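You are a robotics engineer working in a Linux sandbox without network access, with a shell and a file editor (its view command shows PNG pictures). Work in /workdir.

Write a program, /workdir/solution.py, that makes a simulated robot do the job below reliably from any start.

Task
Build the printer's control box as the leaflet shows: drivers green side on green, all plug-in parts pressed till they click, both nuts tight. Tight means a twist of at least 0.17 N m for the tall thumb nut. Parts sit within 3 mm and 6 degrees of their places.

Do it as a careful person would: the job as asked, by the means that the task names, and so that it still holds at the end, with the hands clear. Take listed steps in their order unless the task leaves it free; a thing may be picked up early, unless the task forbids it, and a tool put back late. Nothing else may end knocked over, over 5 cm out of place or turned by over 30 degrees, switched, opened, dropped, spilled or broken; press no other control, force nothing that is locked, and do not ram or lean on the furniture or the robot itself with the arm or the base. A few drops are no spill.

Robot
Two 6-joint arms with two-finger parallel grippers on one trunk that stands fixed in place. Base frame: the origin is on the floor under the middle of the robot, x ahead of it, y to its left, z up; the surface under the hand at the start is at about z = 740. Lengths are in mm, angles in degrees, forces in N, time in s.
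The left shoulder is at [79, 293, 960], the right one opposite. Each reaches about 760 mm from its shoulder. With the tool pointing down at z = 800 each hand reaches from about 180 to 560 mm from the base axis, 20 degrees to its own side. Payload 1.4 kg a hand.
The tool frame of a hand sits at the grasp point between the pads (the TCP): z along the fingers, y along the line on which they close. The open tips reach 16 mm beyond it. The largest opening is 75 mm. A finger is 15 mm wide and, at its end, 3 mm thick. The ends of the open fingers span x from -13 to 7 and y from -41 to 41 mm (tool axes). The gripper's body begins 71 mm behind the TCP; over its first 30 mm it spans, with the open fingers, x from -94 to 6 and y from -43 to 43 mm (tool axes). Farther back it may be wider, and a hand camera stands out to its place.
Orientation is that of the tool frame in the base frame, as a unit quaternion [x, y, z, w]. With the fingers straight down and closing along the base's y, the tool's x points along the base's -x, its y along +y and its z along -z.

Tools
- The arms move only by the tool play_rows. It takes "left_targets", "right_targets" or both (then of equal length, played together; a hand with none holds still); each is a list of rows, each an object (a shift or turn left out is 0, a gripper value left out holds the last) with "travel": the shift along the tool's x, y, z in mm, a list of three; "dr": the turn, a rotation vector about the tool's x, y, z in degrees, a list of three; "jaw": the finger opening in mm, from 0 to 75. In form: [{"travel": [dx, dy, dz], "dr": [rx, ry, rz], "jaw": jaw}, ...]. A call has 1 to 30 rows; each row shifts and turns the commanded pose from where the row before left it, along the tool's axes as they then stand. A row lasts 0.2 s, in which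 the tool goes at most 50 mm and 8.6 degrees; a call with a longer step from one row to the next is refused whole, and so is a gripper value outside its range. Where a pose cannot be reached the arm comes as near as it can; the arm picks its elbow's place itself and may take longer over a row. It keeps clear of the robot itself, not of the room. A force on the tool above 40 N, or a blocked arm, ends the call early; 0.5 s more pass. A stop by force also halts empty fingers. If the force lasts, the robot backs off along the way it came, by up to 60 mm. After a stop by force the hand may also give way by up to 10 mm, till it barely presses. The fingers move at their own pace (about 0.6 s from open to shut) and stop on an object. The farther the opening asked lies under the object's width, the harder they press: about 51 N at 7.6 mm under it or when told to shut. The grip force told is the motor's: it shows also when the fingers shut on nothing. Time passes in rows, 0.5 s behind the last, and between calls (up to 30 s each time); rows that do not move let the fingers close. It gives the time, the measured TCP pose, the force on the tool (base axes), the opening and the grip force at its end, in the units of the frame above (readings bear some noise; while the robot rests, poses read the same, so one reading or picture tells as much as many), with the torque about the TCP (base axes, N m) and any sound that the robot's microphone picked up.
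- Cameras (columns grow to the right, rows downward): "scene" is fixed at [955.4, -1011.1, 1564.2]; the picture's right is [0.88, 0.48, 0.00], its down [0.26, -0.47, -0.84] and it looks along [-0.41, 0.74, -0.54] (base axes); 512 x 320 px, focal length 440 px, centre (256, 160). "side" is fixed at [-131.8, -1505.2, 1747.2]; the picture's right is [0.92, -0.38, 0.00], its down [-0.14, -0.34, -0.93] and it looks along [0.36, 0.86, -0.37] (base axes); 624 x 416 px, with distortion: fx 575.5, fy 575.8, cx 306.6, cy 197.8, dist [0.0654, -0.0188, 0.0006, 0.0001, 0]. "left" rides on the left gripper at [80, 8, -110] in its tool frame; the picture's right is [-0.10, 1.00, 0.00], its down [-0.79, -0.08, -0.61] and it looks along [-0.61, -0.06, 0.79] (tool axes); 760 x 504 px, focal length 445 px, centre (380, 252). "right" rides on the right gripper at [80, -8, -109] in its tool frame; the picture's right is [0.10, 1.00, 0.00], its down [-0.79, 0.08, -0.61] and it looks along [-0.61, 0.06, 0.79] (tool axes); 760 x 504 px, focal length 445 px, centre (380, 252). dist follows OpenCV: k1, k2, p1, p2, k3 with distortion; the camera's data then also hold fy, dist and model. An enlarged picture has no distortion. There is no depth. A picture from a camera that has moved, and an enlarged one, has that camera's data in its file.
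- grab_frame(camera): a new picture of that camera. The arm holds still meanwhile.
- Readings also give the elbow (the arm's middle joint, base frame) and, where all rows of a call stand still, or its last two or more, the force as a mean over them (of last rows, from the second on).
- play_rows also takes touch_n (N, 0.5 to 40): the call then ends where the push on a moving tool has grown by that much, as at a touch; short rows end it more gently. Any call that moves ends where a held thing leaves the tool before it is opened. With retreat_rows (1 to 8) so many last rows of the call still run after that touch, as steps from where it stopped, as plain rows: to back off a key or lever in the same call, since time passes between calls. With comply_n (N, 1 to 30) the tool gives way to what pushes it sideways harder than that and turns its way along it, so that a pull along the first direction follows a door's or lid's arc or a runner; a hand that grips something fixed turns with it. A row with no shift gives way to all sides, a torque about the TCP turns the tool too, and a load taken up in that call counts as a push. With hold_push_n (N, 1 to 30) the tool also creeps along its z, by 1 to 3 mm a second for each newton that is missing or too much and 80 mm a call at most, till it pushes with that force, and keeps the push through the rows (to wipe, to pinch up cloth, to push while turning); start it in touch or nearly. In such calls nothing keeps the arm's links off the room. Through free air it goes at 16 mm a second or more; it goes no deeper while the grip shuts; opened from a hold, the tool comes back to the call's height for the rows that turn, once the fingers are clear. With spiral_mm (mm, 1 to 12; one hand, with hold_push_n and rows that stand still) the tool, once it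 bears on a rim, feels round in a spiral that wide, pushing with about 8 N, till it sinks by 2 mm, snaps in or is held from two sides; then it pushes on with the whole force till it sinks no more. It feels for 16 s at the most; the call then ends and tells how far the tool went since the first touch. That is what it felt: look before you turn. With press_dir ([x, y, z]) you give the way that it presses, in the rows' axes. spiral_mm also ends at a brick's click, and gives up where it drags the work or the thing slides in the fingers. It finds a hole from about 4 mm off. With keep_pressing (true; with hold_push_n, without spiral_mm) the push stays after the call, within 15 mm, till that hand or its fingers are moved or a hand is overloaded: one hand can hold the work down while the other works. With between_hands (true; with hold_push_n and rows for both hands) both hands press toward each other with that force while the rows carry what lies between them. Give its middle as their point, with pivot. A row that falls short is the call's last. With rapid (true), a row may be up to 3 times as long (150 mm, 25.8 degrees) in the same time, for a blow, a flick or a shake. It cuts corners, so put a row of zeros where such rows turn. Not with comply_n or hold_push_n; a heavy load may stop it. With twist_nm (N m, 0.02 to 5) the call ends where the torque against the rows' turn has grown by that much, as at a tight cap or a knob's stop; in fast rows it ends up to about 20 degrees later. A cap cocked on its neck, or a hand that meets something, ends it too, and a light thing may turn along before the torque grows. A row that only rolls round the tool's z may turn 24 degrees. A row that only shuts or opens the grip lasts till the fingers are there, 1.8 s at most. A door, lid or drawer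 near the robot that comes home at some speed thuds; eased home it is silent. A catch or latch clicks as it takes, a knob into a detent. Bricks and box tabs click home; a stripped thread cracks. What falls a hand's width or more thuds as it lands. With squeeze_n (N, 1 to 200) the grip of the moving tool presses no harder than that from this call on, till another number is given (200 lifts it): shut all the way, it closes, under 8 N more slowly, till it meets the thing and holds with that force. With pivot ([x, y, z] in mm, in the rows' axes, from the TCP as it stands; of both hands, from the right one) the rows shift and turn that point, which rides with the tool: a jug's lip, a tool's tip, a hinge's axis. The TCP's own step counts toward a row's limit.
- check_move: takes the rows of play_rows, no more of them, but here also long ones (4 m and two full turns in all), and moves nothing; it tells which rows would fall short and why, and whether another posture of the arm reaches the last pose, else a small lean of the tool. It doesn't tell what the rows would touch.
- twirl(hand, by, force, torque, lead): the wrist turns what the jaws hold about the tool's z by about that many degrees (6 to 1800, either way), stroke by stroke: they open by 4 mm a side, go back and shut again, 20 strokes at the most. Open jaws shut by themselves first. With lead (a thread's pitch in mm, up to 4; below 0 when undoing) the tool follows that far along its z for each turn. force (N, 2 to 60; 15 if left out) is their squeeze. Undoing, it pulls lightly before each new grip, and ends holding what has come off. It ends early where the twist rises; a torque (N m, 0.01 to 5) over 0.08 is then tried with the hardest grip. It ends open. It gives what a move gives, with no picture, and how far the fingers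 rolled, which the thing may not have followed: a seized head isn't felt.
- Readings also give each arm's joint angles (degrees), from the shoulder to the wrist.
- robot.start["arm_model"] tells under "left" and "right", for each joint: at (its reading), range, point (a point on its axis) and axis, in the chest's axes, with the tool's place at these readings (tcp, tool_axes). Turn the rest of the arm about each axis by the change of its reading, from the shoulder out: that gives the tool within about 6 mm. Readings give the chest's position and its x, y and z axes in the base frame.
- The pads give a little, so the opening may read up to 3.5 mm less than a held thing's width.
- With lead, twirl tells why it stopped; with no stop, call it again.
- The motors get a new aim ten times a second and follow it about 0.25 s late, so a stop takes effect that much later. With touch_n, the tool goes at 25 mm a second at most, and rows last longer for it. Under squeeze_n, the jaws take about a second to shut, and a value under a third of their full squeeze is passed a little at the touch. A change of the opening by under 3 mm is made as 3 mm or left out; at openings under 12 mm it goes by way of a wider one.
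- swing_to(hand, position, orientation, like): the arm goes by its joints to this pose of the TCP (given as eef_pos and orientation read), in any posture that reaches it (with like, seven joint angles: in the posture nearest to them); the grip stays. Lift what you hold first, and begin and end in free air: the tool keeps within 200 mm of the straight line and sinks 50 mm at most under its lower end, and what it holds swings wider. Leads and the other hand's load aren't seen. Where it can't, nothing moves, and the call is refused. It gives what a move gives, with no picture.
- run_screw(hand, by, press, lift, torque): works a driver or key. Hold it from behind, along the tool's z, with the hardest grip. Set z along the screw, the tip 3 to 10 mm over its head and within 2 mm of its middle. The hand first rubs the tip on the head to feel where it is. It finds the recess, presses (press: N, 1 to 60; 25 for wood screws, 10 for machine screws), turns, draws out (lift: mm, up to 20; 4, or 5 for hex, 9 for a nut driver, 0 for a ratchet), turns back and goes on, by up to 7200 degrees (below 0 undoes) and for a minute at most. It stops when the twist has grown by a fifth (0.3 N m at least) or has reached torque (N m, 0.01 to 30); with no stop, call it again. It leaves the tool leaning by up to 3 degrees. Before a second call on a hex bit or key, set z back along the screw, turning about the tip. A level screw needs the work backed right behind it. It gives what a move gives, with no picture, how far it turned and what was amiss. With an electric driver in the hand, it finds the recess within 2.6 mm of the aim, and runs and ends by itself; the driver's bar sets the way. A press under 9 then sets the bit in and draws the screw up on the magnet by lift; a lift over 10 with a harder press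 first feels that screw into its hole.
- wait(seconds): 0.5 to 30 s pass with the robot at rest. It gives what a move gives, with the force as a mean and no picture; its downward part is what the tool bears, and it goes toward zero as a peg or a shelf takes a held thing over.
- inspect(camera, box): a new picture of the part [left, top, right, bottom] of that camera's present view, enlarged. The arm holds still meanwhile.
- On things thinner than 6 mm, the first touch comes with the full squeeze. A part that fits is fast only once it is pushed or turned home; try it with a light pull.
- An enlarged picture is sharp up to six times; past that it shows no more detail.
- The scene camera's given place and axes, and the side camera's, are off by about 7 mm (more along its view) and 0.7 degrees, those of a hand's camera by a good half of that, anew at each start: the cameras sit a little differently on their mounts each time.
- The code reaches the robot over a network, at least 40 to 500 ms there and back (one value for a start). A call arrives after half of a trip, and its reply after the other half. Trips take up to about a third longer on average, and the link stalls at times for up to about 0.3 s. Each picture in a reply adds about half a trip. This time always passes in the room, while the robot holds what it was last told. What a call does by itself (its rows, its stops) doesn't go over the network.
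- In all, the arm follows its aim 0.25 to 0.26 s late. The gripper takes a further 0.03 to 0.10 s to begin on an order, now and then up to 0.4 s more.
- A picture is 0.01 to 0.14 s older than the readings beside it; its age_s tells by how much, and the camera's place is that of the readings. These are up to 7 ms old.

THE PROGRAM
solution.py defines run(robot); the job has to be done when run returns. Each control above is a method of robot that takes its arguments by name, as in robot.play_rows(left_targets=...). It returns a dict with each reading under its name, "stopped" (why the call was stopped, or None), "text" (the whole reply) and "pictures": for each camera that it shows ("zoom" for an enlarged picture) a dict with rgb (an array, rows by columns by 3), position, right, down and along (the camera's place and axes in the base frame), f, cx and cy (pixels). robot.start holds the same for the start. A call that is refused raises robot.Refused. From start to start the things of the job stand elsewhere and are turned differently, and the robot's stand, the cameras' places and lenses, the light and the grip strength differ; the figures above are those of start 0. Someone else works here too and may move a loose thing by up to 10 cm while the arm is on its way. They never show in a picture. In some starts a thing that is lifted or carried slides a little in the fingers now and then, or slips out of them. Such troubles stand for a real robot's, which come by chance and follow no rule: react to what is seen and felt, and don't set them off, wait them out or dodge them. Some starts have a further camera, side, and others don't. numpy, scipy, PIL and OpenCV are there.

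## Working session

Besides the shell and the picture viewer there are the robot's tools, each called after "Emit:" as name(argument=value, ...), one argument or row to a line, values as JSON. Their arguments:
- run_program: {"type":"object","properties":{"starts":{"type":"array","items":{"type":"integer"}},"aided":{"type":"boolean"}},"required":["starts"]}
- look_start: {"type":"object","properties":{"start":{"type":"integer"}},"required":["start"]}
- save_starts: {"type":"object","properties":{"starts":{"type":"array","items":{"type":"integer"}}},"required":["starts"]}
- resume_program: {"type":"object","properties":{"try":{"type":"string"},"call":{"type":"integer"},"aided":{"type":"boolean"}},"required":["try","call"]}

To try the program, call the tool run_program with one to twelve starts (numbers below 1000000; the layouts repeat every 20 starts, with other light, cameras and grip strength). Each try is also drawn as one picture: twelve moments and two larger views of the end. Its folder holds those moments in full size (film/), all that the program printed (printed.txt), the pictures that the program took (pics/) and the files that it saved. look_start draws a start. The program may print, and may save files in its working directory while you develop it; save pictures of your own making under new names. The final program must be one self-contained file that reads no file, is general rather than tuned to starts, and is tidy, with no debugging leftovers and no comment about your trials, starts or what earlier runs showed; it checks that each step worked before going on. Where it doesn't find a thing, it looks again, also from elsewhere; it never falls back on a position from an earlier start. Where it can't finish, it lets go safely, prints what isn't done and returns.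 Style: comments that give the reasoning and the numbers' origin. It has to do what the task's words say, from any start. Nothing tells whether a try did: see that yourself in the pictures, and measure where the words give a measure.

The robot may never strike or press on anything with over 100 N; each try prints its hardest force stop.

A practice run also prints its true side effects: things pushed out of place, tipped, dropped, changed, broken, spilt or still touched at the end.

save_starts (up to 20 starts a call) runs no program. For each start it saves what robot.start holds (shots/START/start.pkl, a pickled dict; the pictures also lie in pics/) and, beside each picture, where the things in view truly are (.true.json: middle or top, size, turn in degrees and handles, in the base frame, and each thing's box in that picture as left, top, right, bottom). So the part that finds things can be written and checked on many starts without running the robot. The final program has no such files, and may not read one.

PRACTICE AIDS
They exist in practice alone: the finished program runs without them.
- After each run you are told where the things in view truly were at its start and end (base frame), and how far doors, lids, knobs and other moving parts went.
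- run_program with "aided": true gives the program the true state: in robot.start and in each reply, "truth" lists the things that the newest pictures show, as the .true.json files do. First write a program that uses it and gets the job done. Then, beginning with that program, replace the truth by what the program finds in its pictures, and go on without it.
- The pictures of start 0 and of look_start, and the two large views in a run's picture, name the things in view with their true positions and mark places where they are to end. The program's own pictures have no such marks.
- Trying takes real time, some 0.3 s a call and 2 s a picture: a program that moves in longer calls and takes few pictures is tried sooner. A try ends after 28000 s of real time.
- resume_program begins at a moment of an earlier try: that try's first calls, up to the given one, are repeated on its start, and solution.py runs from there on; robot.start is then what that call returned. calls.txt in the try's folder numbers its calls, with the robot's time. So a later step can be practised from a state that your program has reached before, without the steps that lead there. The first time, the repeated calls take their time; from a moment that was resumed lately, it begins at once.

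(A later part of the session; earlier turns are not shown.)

```bash
cd /workdir; cat src/60_hand.py src/70_search.py
```

```text
# ---------------------------------------------------------------------------
# A hand: its motions and its camera
# ---------------------------------------------------------------------------

class Trouble(Exception):
    """A step has gone wrong; it may be tried again."""


class Part:
    """A thing that has been found, with its pose in the base frame and the grasps that failed on it."""

    def __init__(self, kind, T):
        self.kind, self.T = kind, T
        self.failed, self.lost, self.votes = [], False, 0

    def vote(self, found, view, blockers):
        """Which way round a part is shows only in a few colours, so all its pictures get a say."""
        if self.kind.handed:
            self.votes += found.agreement - overlay(self.kind.shape, found.T @ flip(Z), view, blockers)[1]
            if self.votes < 0:
                self.votes, found.T = -self.votes, found.T @ flip(Z)

    @property
    def middle(self):
        return carry(self.T, self.kind.shape.middle)

    @property
    def corners(self):
        return carry(self.T, self.kind.bulk.corners)


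class Bench:
    """The robot's latest readings, and what is known of the table."""

    def __init__(self, robot):
        self.robot, self.readings = robot, dict(robot.start)
        self.parts, self.built, self.heard = [], [], ''
        self.random = np.random.default_rng(0)
        self.hands = [Hand(self, 'left', 1), Hand(self, 'right', -1)]
        self.hands[0].other, self.hands[1].other = self.hands[1], self.hands[0]
        # Corners of the ground that is known to be free of tall things: at first that before the robot.
        self.ground = np.array([[100, -600], [100, 600], [480, 0]], float)

    def call(self, control, **arguments):
        try:
            reply = getattr(self.robot, control)(**arguments)
        except self.robot.Refused as refusal:
            raise Trouble(f'{control} was refused: {refusal}')
        self.readings.update(reply)
        self.heard += ''.join(line for line in reply['text'].splitlines() if line.startswith('heard'))
        return reply

    def add(self, part):
        self.parts.append(part)
        self.ground = np.vstack([self.ground, part.corners[:, :2]])

    def move(self, part, T):
        """Note a part's new pose; what has been built moves as one."""
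        change = T @ inv(part.T)
        for other in self.built if part in self.built else [part]:
            other.T = change @ other.T

    def overstep(self, points):
        """How far points pass into the leaflet, which stands behind all parts and leans back by 20 degrees."""
        return (points[..., 0] - 0.36 * (points[..., 2] - TABLE)).max(-1) - self.ground[:, 0].max() - 20


# The tool's attitudes from which the camera is tried: any heading, and leaning up to 40 degrees.
ATTITUDES = np.array([turn(yaw * Z) @ turn(pitch * Y) @ turn(lean * X) @ DOWN for yaw in range(0, 360, 20)
                      for pitch in (-40, -20, 0, 20, 40) for lean in (-20, 0, 20)])


class Hand:
    # The lowest point of hand and load travels this far above the table: over the parts and the bin's rim.
    TRAVEL = 95

    def __init__(self, bench, name, side):
        self.bench, self.name, self.arm = bench, name, Arm(side)
        self.load = self.hold = self.other = None
        self.rest = pose(DOWN, [250, 440 * side, 970])
        picture = bench.readings['pictures'][name]
        axes = Rotation.from_matrix(np.c_[picture['right'], picture['down'], picture['along']]).as_matrix()
        self.mount = inv(self.reading) @ pose(axes, picture['position'])
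        self.white, self.f, self.size = white_of(picture['rgb']), picture['f'], np.array(picture['rgb'].shape[1::-1])

    def read(self, what):
        return self.bench.readings[f'{self.name}_{what}']

    @property
    def reading(self):
        return pose(Rotation.from_quat(self.read('orientation')).as_matrix(), self.read('eef_pos'))

    @property
    def q(self):
        """The joints, from the pose: that is told more finely than they are."""
        return self.arm.inverse(self.reading)

    @property
    def T(self):
        return self.arm.true_pose(self.q)

    @property
    def opening(self):
        return self.read('grip_width')

    @property
    def touching(self):
        """At rest in free air the force reads under 4 N."""
        return norm(self.read('contact_force')) > 6.5

    @property
    def extent(self):
        """The corners of the hand and its load, in the tool's frame."""
        corners = gripper(round(self.opening)).corners
        return np.vstack([corners, carry(inv(self.hold.T), self.load.kind.bulk.corners)]) if self.load else corners

    # --- Motion

    def act(self, control, **arguments):
        """One call to the robot, after which the load must still be between the fingers."""
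        before = self.opening
        reply = self.bench.call(control, **arguments)
        if self.load:
            self.bench.move(self.load, self.T @ inv(self.hold.T))
            if self.opening < before - 1.5:
                raise Trouble(f'the {self.load.kind.name} slipped in the {self.name} hand')
        return reply

    def play(self, rows, **options):
        return self.act('play_rows', **{f'{self.name}_targets': rows}, **options)

    def follow(self, path, pace=35, **options):
        """Move through true poses, at most pace mm a row. A still row at the end lets the soft arm come to rest."""
        rows, here = [], self.reading
        for T in path:
            there = self.arm.forward(self.arm.nearest(T))
            distance, degrees = gap(here, there)
            n = int(max(distance / pace, degrees / 8)) + 1
            poses = [blend(here, there, i / n) for i in range(n + 1)]
            steps = [inv(a) @ b for a, b in zip(poses, poses[1:])]
            rows += [{'travel': step[:3, 3].tolist(), 'dr': turn_of(step).tolist()} for step in steps]
            here = there
        rows.append({})
        for first in range(0, len(rows), 30):
            stopped = self.play(rows[first:first + 30], **options)['stopped']
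            if stopped and 'touch_n' in options:
                return True
            if stopped:
                raise Trouble(f'the {self.name} hand was stopped: {stopped}')
        return False

    def settle(self, T, within=0.6, tries=4, pace=20):
        """Go straight to T. The soft joints leave the tool some millimetres off, so ask again for the rest."""
        for _ in range(tries):
            distance, degrees = gap(self.T, T)
            if distance < within and degrees < 1.2 * within or self.touching:
                break
            self.follow([T], pace)

    def kept_out(self, T, extent):
        """T, raised to the travelling height or over the arms' plate, and drawn back from the leaflet as far as needed."""
        points = carry(T, extent)
        floor = np.interp(points[:, 0], (PLATE[0], PLATE[0] + 30), (PLATE[1] + 10, TABLE + self.TRAVEL))
        T = shift(max(0, (floor - points[:, 2]).max()) * Z) @ T
        return shift(-max(0, self.bench.overstep(carry(T, extent))) * X) @ T

    def travel(self, T):
        """Go anywhere: up, across and down. The TCP goes straight while the wrist turns joint by joint,
        which never runs into a joint's end. If the other hand is in the way, go round."""
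        here, extent = self.T, self.extent
        own, other = gripper(round(self.opening)), gripper(round(self.other.opening))
        best = None
        for via in ([], [T @ shift(-90 * Z)], [self.rest, T @ shift(-90 * Z)]):
            ends, path = [self.kept_out(P, extent) for P in (here, *via, T)], []
            for A, B in zip(ends, ends[1:]):
                a, b = self.arm.nearest(A), self.arm.nearest(B)
                for share in np.linspace(0, 1, int(max(np.abs(b - a).max() / 7, gap(A, B)[0] / 33)) + 2):
                    P = pose(self.arm.true_pose(a + share * (b - a)), blend(A, B, share)[:3, 3])
                    path.append(self.kept_out(P, extent))
            points = carry_each(inv(self.other.T) @ np.array(path), np.vstack([own.skin, extent]))
            clear = other.clearance(points.reshape(-1, 3)).min()
            if best is None or clear > best[0] + 5:
                best = clear, path
            if clear > 25:
                break
        self.follow(best[1] + [T])

    def withdraw(self):
        """Make room for the other hand. A load stays low over the table, in case it slips out."""
        T = pose(DOWN, [380, 330 * self.arm.side, 880]) if self.load else self.rest
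        if gap(self.T, T)[0] > 30:
            self.travel(T)

    def set_jaws(self, opening):
        """Changes under 3 mm aren't made as asked, so they are left out."""
        if abs(opening - self.opening) >= 3 or opening == 0:
            self.play([{'jaw': float(min(opening, 75))}])

    # --- Camera

    @property
    def eye(self):
        return self.T @ self.mount

    def photo(self):
        return View(self.bench.call('grab_frame', camera=self.name)['pictures'][self.name], self.white)

    def zoom(self, points, margin):
        """An enlarged picture of these points (base frame), with a margin in mm."""
        points = carry(inv(self.eye), points)
        size, f = self.size, self.f
        pixels = points[:, :2] / np.maximum(points[:, 2:], 20) * f + size / 2
        low, high = (np.clip(a, 0, size) for a in (pixels.min(0), pixels.max(0)))
        half = size / 2 * np.clip(((high - low + 2 * margin * f / points[:, 2].mean()) / size).max(), 1 / 6, 1)
        middle = np.clip((low + high) / 2, half, size - half)
        reply = self.bench.call('inspect', camera=self.name, box=np.r_[middle - half, middle + half].tolist())
        return View(reply['pictures']['zoom'], self.white)

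    def blockers(self, part=None):
        """What may hide a part from this camera, as (shape, pose in the camera's frame)."""
        back = inv(self.eye)
        found = [(fingers(round(self.opening)), inv(self.mount))]
        if part and gap(self.other.T, part.T)[0] < 150:
            tool = part.T @ self.other.hold.T if part is self.other.load else self.other.T
            found.append((fingers(round(self.other.opening)), back @ tool))
        return found + [(other.kind.shape, back @ other.T) for other in self.bench.parts if part and other is not part
                        and norm(other.middle - part.middle) < other.kind.shape.radius + part.kind.shape.radius + 40]

    def locate(self, part, reach, doubt, views):
        """Fit a part near its last pose; reach (mm) and doubt (mm, degrees) say how far off that may be."""
        T, mm, degrees = inv(self.eye) @ part.T, np.full(3, doubt[0], float), np.full(3, doubt[1], float)
        if part in self.bench.built:
            # The box stays flat on the table.
            mm[2], degrees[:2] = mm[2] / 2, 1
        elif part is self.load and max(gap(part.kind.pinched(self.hold).T, self.hold.T)) < 3:
            # Between flat pads it can only slide along them and swing about the line on which they close.
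            pinched = part.kind.pinched(self.hold).T
            T, across = inv(pinched @ self.mount), np.abs(pinched[:3, 1]) > 0.5
            mm[across], degrees[~across] = 0.3, 0.4
        if part.kind is NUT:
            degrees[2] = max(degrees[2], 5)
        return max((track(shape, T, views, self.blockers(part), reach, (mm, degrees)) for shape in part.kind.looks),
                   key=lambda found: found.score)

    def measure(self, part, reach, doubt, views=None):
        """Correct a part's pose from a picture. Tells whether the part shows there."""
        views = views or [self.zoom(part.corners, reach + 2)]
        return self.note(part, self.locate(part, reach, doubt, views), views[0], self.blockers(part))

    def note(self, part, found, view, blockers):
        if not part.kind.accepts(found):
            return False
        part.vote(found, view, blockers)
        if part.kind is NUT:
            # Its turn about its own axis is ours to choose: as it was or, lying, with a grip's axis level.
            axes = (self.eye @ found.T)[:3, :3]
            lying = abs(axes[2, 2]) < 0.8 and part not in (self.load, self.other.load)
            found.T = found.T @ spin(heading((Z if lying else part.T[:3, 0]) @ axes) * Z)
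        self.bench.move(part, self.eye @ found.T)
        if part is self.load:
            self.hold = Grasp(inv(self.mount @ found.T), self.hold.width, self.hold.depth)
        return True

    def viewpoints(self, target, distance, height=TRAVEL):
        """The safe poses in which the camera looks steeply at target, 15 degrees above its axis, over the fingers."""
        ray = self.mount[:3, :3] @ unit([0, -0.27, 1])
        turns = ATTITUDES[ATTITUDES[:, 2] @ ray < -0.68]
        poses = stack(turns, target - turns @ (self.mount[:3, 3] + distance * ray))
        points = carry_each(poses, self.extent)
        return poses[(self.arm.room(poses) > 6) & (points[..., 2].min(1) > TABLE + height) & (self.bench.overstep(points) < 0)]


# ---------------------------------------------------------------------------
# Finding the parts, and calibrating the arms on the way
# ---------------------------------------------------------------------------

# The part of the table that the hands can serve, as cells 30 mm apart.
CELLS = np.array(list(itertools.product(range(130, 700, 30), range(-500, 660, 30), [TABLE + 10])), float)


def spots(hand, view, kind):
    """Where patches of the kind's colours and size lie (base frame), apart from the parts that are known."""
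    scores = colour_scores(view.levels[0])
    # Red is taken widely, since the glossy fuse mirrors the green card; so it takes in the terminal's orange.
    mask = np.uint8(scores[..., kind.colours].sum(-1) - scores[..., ORANGE] * (kind is FUSE) > 0.5)
    for part in hand.bench.parts:
        for colour, corners in part.kind.shape.solids:
            points = carry(inv(hand.eye) @ part.T, corners)
            if colour in kind.colours and points[:, 2].min() > 20 and not part.lost:
                hull = cv2.convexHull(np.int32(view.pixel(points)))
                cv2.polylines(cv2.fillConvexPoly(mask, hull, 0), [hull], True, 0, 7 if part.kind is kind else 13)
    count, labels = cv2.connectedComponents(cv2.dilate(mask, np.ones((5, 5), np.uint8)))
    found = []
    for label in range(1, count):
        pixels = np.argwhere((labels == label) & (mask > 0))[:, ::-1]
        ray = hand.eye[:3, :3] @ view.ray(pixels.mean(0))
        depth = (TABLE + 6 + min(kind.shape.radius / 3, 20) - hand.eye[2, 3]) / min(ray[2], -0.1)
        place, area = hand.eye[:3, 3] + depth * ray, len(pixels) * (depth / view.f) ** 2
        if (kind.area[0] < area < kind.area[1] and view.holds(pixels.mean(0), 15)
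                and norm((CELLS - place)[:, :2], axis=1).min() < 40):
            found.append((area, place))
    return [place for _, place in sorted(found, key=lambda item: -item[0])]


def recognise(kind, view, place, up, blockers):
    """Fit a kind of part in any attitude near place (camera frame); a large part that lies is right side up."""
    allowed = None if kind.small or up is None else lambda turns: turns[:, :, 2] @ up > 0.9
    starts = [T for _, T in kind.templates.guesses(view, place, allowed, 4 if allowed else 8)]
    found = best_fit(kind.shape, starts, [view], blockers)
    found = best_fit(kind.shape, [found.T] + [found.T @ mimic for mimic in kind.mimics], [view], blockers)
    return retilt(kind.shape, found, [view], blockers) if kind.small else found


def identify(hand, kind, place, slack=0):
    """Enlarge a spot. Returns the new part that lies there and its score, or None and 0.

    Its size in the picture tells its distance, so prints and things on the floor come out at a wrong height.
    """
    size = kind.shape.radius * (1.7 if kind is CASE else 1.3)
    view = hand.zoom(place + np.vstack([np.eye(3), -np.eye(3)]) * size, 0.2 * size)
    back, part = inv(hand.eye), Part(kind, shift(place))
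    if kind is CASE:
        found = recognise_case(view, back, hand.blockers())
    else:
        found = recognise(kind, view, carry(back, place), back[:3, 2], hand.blockers())
    for base in (base for base in hand.bench.built if base.kind is kind and base.lost):
        # What has been plugged in hides some of it.
        riders = [(other.kind.shape, found.T @ inv(base.T) @ other.T) for other in hand.bench.built if other.kind.small]
        found = track(kind.shape, found.T, [view], hand.blockers() + riders, 8, (4, 3))
    if not hand.note(part, found, view, hand.blockers()):
        return None, 0
    whole = view.holds(view.pixel(carry(found.T, kind.shape.corners))).mean() > (0.5 if kind is CASE else 0.9)
    known = any(other.kind is kind and not other.lost
                and norm(other.middle - part.middle) < (20 if gap(other.T, part.T)[1] < 12 and other in hand.bench.built else 10)
                for other in hand.bench.parts)
    lying = -20 - slack < part.corners[:, 2].min() - TABLE < 45 + slack
    return (part, found.score) if found.quality > 0.3 and whole and lying and not known else (None, 0)


def recognise_case(view, back, blockers):
    """The case lies flat, so its yellow bar tells its pose but for the side on which the body lies."""
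    mask = np.uint8(colour_scores(view.levels[0])[..., GOLD] > 0.5)
    count, labels, sizes, _ = cv2.connectedComponentsWithStats(mask)
    starts, eye = [], inv(back)
    for label in 1 + np.argsort(-sizes[1:, cv2.CC_STAT_AREA])[:2]:
        rays = view.ray(np.argwhere(labels == label)[:, ::-1]) @ back[:3, :3]
        bar = eye[:3, 3] + rays * ((TABLE + 10 - eye[2, 3]) / rays[:, 2:])
        along = np.linalg.svd(bar - bar.mean(0), full_matrices=False)[2][0]
        starts += [back @ pose(turn((heading(along) + yaw) * Z), bar.mean(0)) @ shift([0, 52.5, -10])
                   for yaw in (-2, 2, 178, 182)]
    rough = best_fit(CASE.shape, starts, [view], blockers, ((6, 6, 2), (0.3, 0.3, 4)))
    return track(CASE.shape, rough.T, [view], blockers, 8, (4, (0.5, 0.5, 2))) if starts else rough


def coverage(hand, poses, points=CELLS):
    """For each tool pose, which points its camera shows well: near, steeply, and not behind the open fingers."""
    eyes = poses @ hand.mount
    x, y, z = carry_each(inv(eyes), points).transpose(2, 0, 1)
    rays = points - eyes[:, None, :3, 3]
    distance = norm(rays, axis=2)
    free = (y < -0.15 * z) | (np.abs(x) < 0.2 * z) & (y < 0.3 * z) | (np.abs(x) > 0.5 * z + y) & (y < 0.1 * z)
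    return free & (np.abs(x) < 0.78 * z) & (y > -0.52 * z) & (distance < 520) & (rays[..., 2] < -0.62 * distance)


def survey(bench, wanted, near=None, views=14, slack=0):
    """Look over the table until the wanted numbers of parts are known, each time from the place that
    shows most of what has been seen least. With near, the cells around that point count most."""
    def missing():
        return [kind for kind, n in wanted.items() if sum(part.kind is kind and not part.lost for part in bench.parts) < n]

    worth, dismissed, doubtful = np.ones(len(CELLS)), [], []
    if near is not None:
        worth = 0.02 + np.exp(-0.5 * (norm((CELLS - near)[:, :2], axis=1) / 120) ** 2)
    for _ in range(views):
        if not missing():
            break
        options = []
        for hand in (hand for hand in bench.hands if not hand.load):
            poses = np.vstack([hand.viewpoints(target, 370, 130)[i % 3::3] for i, target in enumerate(CELLS[::11])
                               if target[1] * hand.arm.side > -120])
            gains = coverage(hand, poses) @ worth * (1 - np.abs(hand.arm.joints(poses) - hand.q).max(1) / 900)
            if hand.other.load:
                gains *= carry_each(poses, hand.arm.HULL)[..., 1].dot(-hand.arm.side).max(1) < 170
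            # A little chance in the choice, so that a second search doesn't repeat the first.
            gains *= bench.random.uniform(0.9, 1, len(gains))
            options.append((gains.max(), poses[gains.argmax()], hand))
        _, T, hand = max(options, key=lambda option: option[0])
        hand.other.withdraw()
        hand.travel(T)
        hand.set_jaws(75)
        worth[coverage(hand, hand.T[None])[0]] *= 0.1
        view = hand.photo()
        for kind in missing():
            # Parts that touch make one spot, so the spots are told anew after each find.
            tried = []
            while kind in missing():
                places = [place for place in spots(hand, view, kind) if all(norm(place - other) > 5 for other in tried)
                          and sum(k is kind and norm(place - other) < 25 for k, other in dismissed) < 2]
                if not places:
                    break
                place = places[0]
                tried.append(place)
                if coverage(hand, hand.T[None], place[None]).all():
                    part, score = identify(hand, kind, place, slack)
                    # A weak find counts only when a second view has it at the same place.
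                    if part and (score > 1.1 or any(other.kind is kind and norm(other.middle - part.middle) < 12
                                                    and gap(eye, hand.eye)[0] > 40 for other, eye in doubtful)):
                        bench.add(part)
                        continue
                    if part:
                        doubtful.append((part, hand.eye))
                    else:
                        dismissed.append((kind, place))
                # Ill seen from here: worth a look from elsewhere.
                worth[norm(CELLS - place, axis=1).argmin()] += 0.05 * worth.sum() * (kind in missing())
    return missing()


def sight(hand, card, views=6):
    """Look at the card from postures as unlike as can be. The open fingers, which show in each
    picture, tell how the camera sits on the hand. Returns the sightings, for calibrate()."""
    hand.other.withdraw()
    hand.set_jaws(75)
    poses = np.vstack([hand.viewpoints(card.middle, distance, 120) for distance in (270, 330, 390)])
    joints, chosen = hand.arm.joints(poses), [hand.arm.room(poses).argmax()]
    while len(chosen) < views:
        chosen.append(norm((joints[:, None] - joints[chosen]) / [1, 1, 1, 1, 1, 2], axis=2).min(1).argmax())
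    seen, mounts = [], []
    for i in sorted(chosen, key=lambda i: abs(joints[i, 5] - 118 * np.sign(hand.q[5]))):
        hand.travel(poses[i])
        view = hand.photo()
        tool = fit(fingers(75), inv(hand.mount), [view], 8, doubt=(4, 0.4))
        mounts.append(hand.mount @ tool.T)
        for place in sorted(spots(hand, view, CARD), key=lambda place: norm(place - card.middle))[:1]:
            part, _ = identify(hand, CARD, place, slack=40)
            if part:
                seen.append((hand.q, inv(hand.eye) @ part.T))
    middle = [np.median([turn_of(T) for T in mounts], axis=0), np.median([T[:3, 3] for T in mounts], axis=0)]
    hand.mount = inv(pose(turn(middle[0]), middle[1])) @ hand.mount
    return [(hand.arm, q, hand.mount @ T) for q, T in seen]


def calibrate_on_card(bench):
    """Both hands look at the card, the part with the most edges. Should it be moved meanwhile, begin again."""
    for _ in range(3):
        if survey(bench, {CARD: 1}, near=np.array([450, 0, TABLE]), slack=40):
            break
        card = bench.parts.pop()
        sightings = [sight(hand, card) for hand in bench.hands]
        if min(map(len, sightings)) >= 4:
            good = np.split(calibrate(sum(sightings, [])) < 5, [len(sightings[0])])
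            if min(map(sum, good)) >= 4:
                return
    raise Trouble('the card could not be seen well enough to calibrate the arms')
```

```bash
cd /workdir; cat src/80_plan.py src/85_skills.py
```

```text
# ---------------------------------------------------------------------------
# Planning: which hand takes a part how, and how it is turned by passing it from hand to hand.
# Costs are on one scale, on which a handover counts 10; what can't be done costs infinity.
# ---------------------------------------------------------------------------

# The fingers come up to a part this far from it on each side, and look first from this far back.
PLAY, STANDOFF = 4, 45
# A stroke of twirl (degrees), and the twist asked of it (N m): half as much again as the task's 0.17.
STROKE, TIGHT = 120, 0.25
# A nut is turned by its knob, with the fingertips at the knob's lower edge, 3 mm over the hood's top at the end.
KNOB_GRASP = Grasp(pose(DOWN, (31 + TIP) * Z), 24, 6)


def over(values, limit):
    return np.maximum(values - limit, 0)


def reach_cost(hand, *stacks):
    """The cost of being in each of several poses: near a joint's end the soft arm falls short."""
    room = np.min([hand.arm.room(poses) for poses in stacks], axis=0)
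    return np.where(room > 2, 0.04 * over(14, room) ** 2, np.inf)


def tilt_of(poses):
    return np.degrees(np.arccos(np.clip(-poses[..., 2, 2], -1, 1)))


def crowding(bench, part, T, width):
    """The cost of the hand's nearness, at pose T, to the other parts, the leaflet and unknown ground."""
    hand = gripper(round(width), PLAY)
    skin, least = carry(T, hand.skin), 10
    for other in bench.parts:
        if other is not part and norm(other.middle - T[:3, 3]) < other.kind.shape.radius + 110:
            bulk, back = other.kind.bulk, inv(other.T)
            least = min(least, (bulk.clearance(carry(back, skin)) - hand.slack).min(),
                        hand.clearance(carry(inv(T) @ other.T, bulk.points)).min())
    if bench.overstep(skin) > 10:
        return np.inf
    sides = ConvexHull(bench.ground).equations
    beyond = (skin[skin[:, 2] < TABLE + Hand.TRAVEL, :2] @ sides[:, :2].T + sides[:, 2]).max(initial=0)
    return over(3.5, least) ** 2 + 0.2 * over(beyond, 15) + 0.3 * over(bench.overstep(skin), -10)


def pick_options(hand, part):
    """For each grasp of a lying part, its cost and the tool's pose in the part's frame.

    The hand may lean sideways a little, since the part lines up with the pads as they shut,
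    and may stay higher to keep the fingertips above whatever the part lies on.
    """
    grasps, floor = part.kind.grasps, part.corners[:, 2].min()
    costs, chosen = np.full(len(grasps), np.inf), [None] * len(grasps)
    for skew in (0, -8, 8, -16, 16):
        poses = part.T @ np.array([grasp.T for grasp in grasps]) @ shift(12 * Z) @ spin(skew * X) @ shift(-12 * Z)
        lift = np.array([over(floor + 0.7, carry(T, gripper(round(grasp.width), PLAY).corners)[:, 2].min())
                         for T, grasp in zip(poses, grasps)])
        poses[:, 2, 3] += lift
        rough = (reach_cost(hand, poses, poses @ shift(-STANDOFF * Z)) + (tilt_of(poses) / 22) ** 2
                 + (skew / 6) ** 2 + 0.6 * lift ** 2 + [grasp.cost for grasp in grasps])
        for i, grasp in enumerate(grasps):
            if rough[i] < costs[i] and lift[i] < grasp.depth + 1 and tilt_of(poses[i]) < 55:
                cost = (rough[i] + crowding(hand.bench, part, poses[i], grasp.width)
                        + 18 * sum(map(grasp.likeness, part.failed)))
                if cost < costs[i]:
                    costs[i], chosen[i] = cost, inv(part.T) @ poses[i]
    return costs, chosen


def finish_options(hand, part, grasps, seat, check=True):
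    """For each grasp, the cost of setting the part on its seat with it, and the best of the part's twins."""
    kind, costs = part.kind, []
    for twin in kind.twins:
        poses = seat @ twin @ np.array([grasp.T for grasp in grasps])
        stacks = [poses, shift(30 * Z) @ poses]
        if kind is NUT:
            stacks += [poses @ spin(degrees * Z) for degrees in (STROKE / 2, STROKE)]
        cost = reach_cost(hand, *stacks) + (tilt_of(poses) / kind.lean) ** 2 * 9 + [grasp.cost for grasp in grasps]
        cost[tilt_of(poses) > kind.lean] = np.inf
        for i in np.flatnonzero(np.isfinite(cost) & check):
            near = crowding(hand.bench, part, poses[i], grasps[i].width)
            cost[i] += near if near < 9 else np.inf
        costs.append(cost)
    return np.min(costs, axis=0), [kind.twins[i] for i in np.argmin(costs, axis=0)]


def holding_option(hand, hood, seat):
    """How this hand best presses on the hood (at that pose) while the other turns the nut on this seat: cost and pose.

    The turning hand sweeps a cone, from 25 mm round its tips to 110 mm round its body. This hand
    has to keep out of that, and its wrist on its own side.
    """
    stud = (hood @ seat)[:3, 3]
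    spots = carry(hood, [[-np.sign(seat[0, 3]) * x, y, 34] for x, y in ((58, 0), (54, -32), (54, 32), (0, -35), (0, 35))])
    poses = stack(np.tile(ATTITUDES, (len(spots), 1, 1)), np.repeat(spots, len(ATTITUDES), axis=0)) @ shift(-TIP * Z)
    costs = reach_cost(hand, poses, shift(30 * Z) @ poses) + (tilt_of(poses) / 30) ** 2
    poses, costs = poses[np.isfinite(costs)], costs[np.isfinite(costs)]
    if not len(poses):
        return np.inf, None
    skin = carry_each(poses, gripper(0).skin)
    clear = (norm((skin - stud)[..., :2], axis=2) - np.interp(skin[..., 2] - stud[2], (31, 105), (25, 110))).min(1)
    beside = (carry_each(poses, -hand.arm.TOOL[None])[:, 0, 1] - stud[1]) * hand.arm.side
    above = HOOD.bulk.clearance(carry(inv(hood), skin.reshape(-1, 3)) + 5 * Z).reshape(len(poses), -1).min(1)
    costs += (over(50, clear) / 20) ** 2 + (over(160, beside) / 40) ** 2 + 0.3 * over(hand.bench.overstep(skin), -10)
    costs[(clear < 5) | (beside < 50) | (above < 0) | (skin[..., 2].min(1) < spots[0, 2] - 5)] = np.inf
    return costs.min(), poses[costs.argmin()]


def turning_options(bench, hood, seat):
    """For each hand that can turn the nut on this seat: the cost, the hand, its grasp at a stroke's end,
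    and the pose of the other hand."""
    options = []
    for hand in bench.hands:
        costs, twins = finish_options(hand, Part(NUT, None), [KNOB_GRASP], hood @ seat, False)
        if np.isfinite(costs[0]):
            cost, T = holding_option(hand.other, hood, seat)
            options.append((costs[0] + cost, hand, hood @ seat @ twins[0] @ KNOB_GRASP.T @ spin(STROKE * Z), T))
    return [option for option in options if np.isfinite(option[0])]


def pass_costs(gives, takes, spare=0.8):
    """The cost of passing a part from each of some grasps to each of others: the hands must not touch."""
    def nearest(these, those):
        hands = [gripper(round(grasp.width), PLAY) for grasp in those]
        skin = np.vstack([carry(grasp.T, hand.skin) for grasp, hand in zip(those, hands)])
        slack, first = np.concatenate([hand.slack for hand in hands]), np.cumsum([0] + [len(h.skin) for h in hands[:-1]])
        return np.array([np.minimum.reduceat(gripper(round(g.width), PLAY).clearance(carry(inv(g.T), skin)) - slack, first)
                         for g in these])

    least = nearest(gives, takes)
    least = np.minimum(least, (least if gives is takes else nearest(takes, gives)).T)
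    # The wrists can't bend far enough for the hands to face each other squarely.
    a, b = (np.array([grasp.T[:3, 2] for grasp in grasps]) for grasps in (gives, takes))
    apart = np.degrees(np.arccos(np.clip(a @ b.T, -1, 1)))
    cost = 10 + 1.5 * over(4, least) ** 2 + 0.4 * over(apart, 150) + [grasp.cost for grasp in takes]
    return np.where((least > spare) & (apart < 167), cost, np.inf)


@functools.lru_cache(None)
def pass_table(kind):
    return pass_costs(kind.grasps, kind.grasps)


def meeting_poses(giver):
    """Poses in which a hand can hold a part out to the other, midway between them and well over the table."""
    places = np.random.default_rng(0).uniform([340, -90, 870], [450, 90, 1010], (12000, 3))
    poses = stack(Rotation.random(len(places), random_state=0).as_matrix(), places)
    poses = poses[poses[:, 1, 2] * giver.arm.side < 0.2]
    return poses[np.isfinite(meeting_cost(giver, poses))]


def meeting_cost(hand, poses):
    cost = reach_cost(hand, poses, poses @ shift(-STANDOFF * Z)) + 4 * over(poses[:, 1, 2] * hand.arm.side, -0.3)
    fine = np.flatnonzero(np.isfinite(cost))
    points = carry_each(poses[fine], gripper(30).corners)
    cost[fine[(points[..., 2].min(1) < TABLE + Hand.TRAVEL) | (hand.bench.overstep(points) > 0)]] = np.inf
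    return cost


def meeting(giver, poses, relative):
    """The best of the giver's poses for a taker that stands so relative to it: low, lest a part falls far,
    and away from the table's near edge."""
    cost = (meeting_cost(giver, poses) + meeting_cost(giver.other, poses @ relative)
            + (poses[:, 2, 3] - 870) / 70 + (450 - poses[:, 0, 3]) / 70)
    return cost.min(), poses[cost.argmin()]


def costs_to_go(bench, part, seat):
    """For each hand and grasp, the cost from there to the seat, by three handovers at most."""
    finish = {hand: finish_options(hand, part, part.kind.grasps, seat)[0] for hand in bench.hands}
    costs = finish
    for _ in range(3 * part.kind.small):
        costs = {hand: np.minimum(finish[hand], (pass_table(part.kind) + costs[hand.other]).min(1)) for hand in bench.hands}
    return costs


def case_options(bench, case, loads, seats):
    """Where the case may be pulled to, as (cost of the move, cost of the work there, hand, grasp, pose).

    It only goes toward the robot, along the lane in which it stands, and may be turned. loads are
    the large parts that are still to be put on, with their seats, and seats those of the nuts. The
    plug-in parts need no reckoning: where a hand can turn both nuts, it reaches the sockets between them.
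    """
    picks = {(hand, part): pick_options(hand, part)[0] for hand in bench.hands for part in [case] + [p for p, _ in loads]}

    def work(T):
        cost = sum((2 if part.kind is CARD else 1)
                   * min((picks[hand, part] + finish_options(hand, part, part.kind.grasps, T @ seat, False)[0]).min()
                         for hand in bench.hands).clip(0, 60) for part, seat in loads)
        return cost + sum(min([40] + [option[0] for option in turning_options(bench, T @ HOOD_SEAT, seat)]) for seat in seats)

    def shoving(way):
        points = np.vstack([np.zeros((1, 3))] + [part.corners for part in bench.parts if part not in bench.built])
        least = min(CASE.bulk.clearance(carry(inv(T), points * [1, 1, 0] + (TABLE + 7) * Z)).min() for T in way)
        return min(0.7 * over(22, least), 20)

    options, (x, y, z) = [(0, work(case.T), None, None, case.T)], case.T[:3, 3]
    grasps = np.array([grasp.T for grasp in CASE.grasps])
    # At x = 390 it still stands wholly on a table whose edge may be as far out as 310.
    for goal_x, yaw in itertools.product({min(x, 390), min(x, 420), min(x, 450)}, range(-180, 180, 15)):
        goal = pose(turn(yaw * Z) @ case.T[:3, :3], [goal_x, y, z])
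        way = [blend(case.T, goal, share) for share in np.linspace(0.1, 1, 10)]
        costs = {hand: picks[hand, case] + reach_cost(hand, *(T @ grasps for T in way)) for hand in bench.hands}
        hand = min(costs, key=lambda hand: costs[hand].min())
        options.append((3 + costs[hand].min() + abs(yaw) / 45 + shoving(way), work(goal), hand, costs[hand].argmin(), goal))
    return options


# ---------------------------------------------------------------------------
# Skills: taking, passing, and setting in
# ---------------------------------------------------------------------------

def close_in(hand, part, grasp):
    """Bring the open fingers round a part in steps. After each the part is measured anew by this
    hand's own camera, so the arm's errors drop out."""
    planned, passed, seen = part.T, part is hand.other.load, 0
    hand.travel(part.T @ grasp.T @ shift(-STANDOFF * Z))
    # Where a finger has found no room, open less widely.
    hand.set_jaws(grasp.width + 2 * (PLAY if passed or not part.failed else 2.5))
    for back in (STANDOFF, 24, 9):
        hand.settle(part.T @ grasp.T @ shift(-back * Z), 1.5 if back > 20 else 0.8, tries=2)
        if gap(hand.T, part.T @ grasp.T)[0] > back + 20:
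            raise Trouble(f'the {hand.name} hand does not get to the {part.kind.name}')
        shows = hand.measure(part, 4 if seen else 14, (3 if seen else 8, 3 if passed or seen else 8))
        seen += shows
        if back < STANDOFF and not seen or back < 20 and not shows and seen < 2:
            part.lost = not passed
            raise Trouble(f'the {part.kind.name} is not where it was')
        if gap(planned, part.T)[1] > 12:
            raise Trouble(f'the {part.kind.name} is turned otherwise than it seemed')
    hand.settle(part.T @ grasp.T @ shift(-4 * Z), 0.6, tries=3)
    hand.settle(part.T @ grasp.T, 0.8, tries=2)
    if (inv(hand.T) @ part.T @ grasp.T)[2, 3] > grasp.depth - (0.5 if hand.touching else -1):
        raise Trouble(f'something is in the way beside the {part.kind.name}')


def grip(hand, part, grasp):
    """Shut the fingers. The pads give by up to 3.5 mm; they centre the part and line it up."""
    hand.set_jaws(0)
    if not max(grasp.width - 4.5, 0.8) < hand.opening < grasp.width + 2:
        part.lost = part is not hand.other.load
        raise Trouble(f'the {hand.name} hand missed the {part.kind.name}')
    hand.load, hand.hold = part, part.kind.pinched(Grasp(inv(part.T) @ hand.T, grasp.width, grasp.depth))


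def let_go(hand, opening, back=STANDOFF):
    hand.load = None
    hand.set_jaws(opening)
    hand.follow([hand.T @ shift(-back * Z)], pace=12)


def take(hand, part, grasp):
    """Grip a part that lies or that the other hand holds. If that fails, back off and shun this grasp,
    unless it was planned on a wrong attitude."""
    planned = part.T
    try:
        close_in(hand, part, grasp)
        grip(hand, part, grasp)
    except Trouble:
        if gap(planned, part.T)[1] <= 12:
            part.failed.append(grasp)
        let_go(hand, max(hand.opening, grasp.width + 2 * PLAY))
        raise


def check_load(hand):
    """Measure how the load sits in the fingers. If that fits poorly it may have swung far round, so
    look for it in any attitude; or the light may spoil the picture, so turn the hand a little."""
    part = hand.load
    for _ in range(3):
        view, blockers = hand.zoom(part.corners, 12), hand.blockers(part)
        found = hand.locate(part, 8, (4, 10), [view])
        if found.score < 1.1 or not part.kind.accepts(found):
            other = recognise(part.kind, view, carry(inv(hand.eye), part.middle), None, blockers)
            held = part.kind.bulk.clearance(carry(inv(hand.mount @ other.T), [12 * Z]))[0] < 6
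            if held and other.score > max(found.score + 0.12, 1):
                found = other
        if hand.note(part, found, view, blockers):
            return
        hand.travel(hand.T @ spin(25 * np.sign(hand.q[5]) * hand.arm.side * Z))
    raise Trouble(f'the {part.kind.name} does not show in the {hand.name} hand')


def lift(hand):
    hand.follow([shift(25 * Z) @ hand.T], pace=10)
    hand.follow([hand.kept_out(hand.T, hand.extent)])


def pick(hand, part, grasp):
    hand.other.withdraw()
    take(hand, part, grasp)
    lift(hand)
    check_load(hand)


def hand_over(giver, grasp, T):
    """The giver holds its load out at pose T, and the other hand takes it with this grasp."""
    taker, part = giver.other, giver.load
    taker.withdraw()
    giver.travel(T)
    giver.settle(T, 3, tries=1)
    planned = giver.hold
    check_load(giver)
    if gap(planned.T, giver.hold.T)[1] > 10 or not np.isfinite(pass_costs([giver.hold], [grasp], spare=-1)).all():
        raise Trouble(f'the {part.kind.name} has slid in the {giver.name} hand')
    take(taker, part, grasp)
    let_go(giver, giver.hold.width + 2 * PLAY, STANDOFF + 15)
    giver.withdraw()
    check_load(taker)


def push(hand, force, rows=5, **options):
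    """Bear straight down with this force (N); through free air the tool goes about 16 mm a second."""
    stopped = hand.play([{}] * rows, hold_push_n=force, press_dir=(-hand.T[2, :3]).tolist(), **options)['stopped']
    if stopped:
        raise Trouble(f'the {hand.name} hand was stopped: {stopped}')


def release(hand):
    """Let the bent arm relax before opening, lest it spring aside and take the part along."""
    push(hand, 2)
    hand.play([{}] * 5, comply_n=1)
    let_go(hand, hand.hold.width + 2 * PLAY)


def misfit(part, base, seat):
    """How far the part's feet are off their places sideways, and how high the highest of them is."""
    feet = part.kind.feet
    off = carry(inv(base.T @ seat) @ part.T, feet) - feet
    return norm(off[:, :2], axis=1).max(), off[:, 2].max()


def compare(hand, base, seat, reach):
    """Measure the load and what it goes on through the same lens, so that the camera's errors cancel."""
    part, before = hand.load, hand.hold.T
    near = hand.zoom(np.vstack([part.corners, carry(base.T @ seat, part.kind.bulk.corners)]), 4)
    if not hand.measure(part, 4, (2, 4), [near]):
        check_load(hand)
    if gap(before, hand.hold.T)[1] > 15:
        raise Trouble(f'the {part.kind.name} has turned in the {hand.name} hand')
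    views = [hand.zoom(base.corners, reach + 2)] + [near] * part.kind.small
    return hand.measure(base, reach, (reach / 2, 2), views)


def hover(hand, base, seat, height):
    """The tool's pose with the load's feet this high over their holes."""
    return base.T @ seat @ shift((hand.load.kind.entry + height) * Z) @ hand.hold.T


def aim(hand, base, seat):
    """Bring the feet close over the seat. The joints have some backlash that the readings don't show,
    so the last word is the camera's."""
    def aimed(within):
        sideways, high = misfit(hand.load, base, seat)
        L('aim', height, '%.1f' % sideways, off(hand, base, seat))  #D
        return sideways < within and high < hand.load.kind.entry + 5.5

    height = 7
    hand.follow([hover(hand, base, seat, height)], pace=10)
    for _ in range(4):
        compare(hand, base, seat, 4)
        if aimed(0.8):
            return
        for _ in range(4):
            height = max(height - 1.3, 3)
            hand.follow([hover(hand, base, seat, height)], pace=10)
            if aimed(0.6):
                break


# If well aimed tries miss, the load is measured a little wrongly; then the aim goes round the seat.
ASIDE = [0 * X] * 2 + [radius * turn(degrees * Z) @ X for radius, first in ((1.1, 0), (1.7, 45), (2.4, 0))
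                       for degrees in first + np.array([0, 180, 90, 270])]


def insert(hand, base, seat):
    """Lower the load until its feet are in their holes.

    Each move of the soft arm ends up to a millimetre off, about the play that the feet have, and the
    arm is too soft to slide them sideways. So aim, touch down lightly, and on a miss lift and aim anew.
    """
    part, kind, misses = hand.load, hand.load.kind, 0
    hand.other.withdraw()
    hand.travel(hover(hand, base, seat, 32))
    seen = compare(hand, base, seat, 14)
    hand.follow([hover(hand, base, seat, 16)], pace=10)
    seen += compare(hand, base, seat, 6 if seen else 14)
    # A large part may hide the case; that has been measured just before.
    for _ in ASIDE if seen or not kind.small else []:
        target = seat @ shift(ASIDE[misses])
        aim(hand, base, target)
        push(hand, 4, rows=5 + int(kind.entry / 2))
        compare(hand, base, seat, 4)
        L('peck', misses, kind.name, '%.1f %.1f' % misfit(part, base, seat), off(hand, base, seat), 'votes %.2f' % part.votes)  #D
        sideways, high = misfit(part, base, seat)
        # From 2.2 mm off, a driver's pins go down outside the socket's walls.
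        if high < kind.entry - (1.3 if kind is NUT else 2.7) and sideways < (1.6 if kind is DRIVER else 4):
            return
        misses += misfit(part, base, target)[0] < 1
        hand.follow([shift((kind.entry + 7 - high) * Z) @ hand.T], pace=10)
    base.lost = True
    raise Trouble(f'the {kind.name} does not find its place')


def press_home(hand):
    """Push harder and harder, up to the 30 N that the tool allows, until the part clicks."""
    for force in (12, 19, 25, 30, 30):
        if 'snap' in hand.bench.heard:
            break
        push(hand, force)
    if 'snap' not in hand.bench.heard:
        push(hand, 2)
        raise Trouble(f'the {hand.load.kind.name} does not click')


def sits(hand, part, base, seat):
    """Whether the part, let go, shows on its seat: within the task's 3 mm and 6 degrees.

    Under the hood little of the case shows, but a hood that isn't on its studs lies aslant or far off.
    """
    if part.kind is not HOOD:
        hand.measure(base, 8, (4, 2))
    if not hand.measure(part, 8, (4, 4)):
        return False
    distance, degrees = gap(base.T @ seat, part.T)
    L('sits', part.kind.name, '%.1f %.1f' % (distance, degrees), (inv(base.T @ seat) @ part.T)[:3, 3], turn_of(inv(base.T @ seat) @ part.T))  #D
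    return distance < (6 if part.kind is HOOD else 2.6) and degrees < (5 if part.kind.small else 2.2)


def start_thread(hand):
    """Turn the nut on by one stroke under a light push, so that it stays on its stud when let go."""
    nut = hand.load
    hand.follow([nut.T @ spin(-degrees * Z) @ hand.hold.T for degrees in np.linspace(0, STROKE, 17)[1:]], hold_push_n=3)


def hold_down(hand, T):
    """Press on the hood with shut fingertips; the box alone would spin with the nut."""
    hand.travel(shift(30 * Z) @ T)
    hand.set_jaws(0)
    hand.settle(shift(10 * Z) @ T, 2, tries=2)
    push(hand, 5, rows=8)
    push(hand, 20, keep_pressing=True)
    if gap(hand.T, T)[0] > 14:
        raise Trouble(f'the {hand.name} hand does not bear on the hood')


def screw_down(hand, nut, grasp, hood, seat):
    """Twirl the nut a turn at a time, with the fingers centred anew for each, until it is down and tight."""
    close_in(hand, nut, grasp)
    for _ in range(12):
        reply = hand.act('twirl', hand=hand.name, by=360, force=15, torque=TIGHT, lead=1)
        hand.set_jaws(grasp.width + 2 * PLAY + 4)
        near = hand.zoom(nut.corners, 8)
        if not hand.measure(nut, 8, (4, 1.5), [near]):
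            raise Trouble('the nut does not show between the fingers')
        hand.measure(hood, 8, (4, 2), [hand.zoom(hood.corners, 8), near])
        L('twirled', 'off', (inv(hood.T @ seat) @ nut.T)[:3, 3], 'tool', (inv(nut.T @ grasp.T) @ hand.T)[:3, 3], 'q', hand.q, 'Tq', np.array(hand.read('ft_torque')) * 100, tru('nut'), tru('case'))  #D
        if 'twist' in reply['text'].split('truth')[0] and misfit(nut, hood, seat)[1] < 1.5:
            return
        hand.settle(nut.T @ grasp.T, 0.8, tries=3)
    raise Trouble('the nut does not come tight')
```

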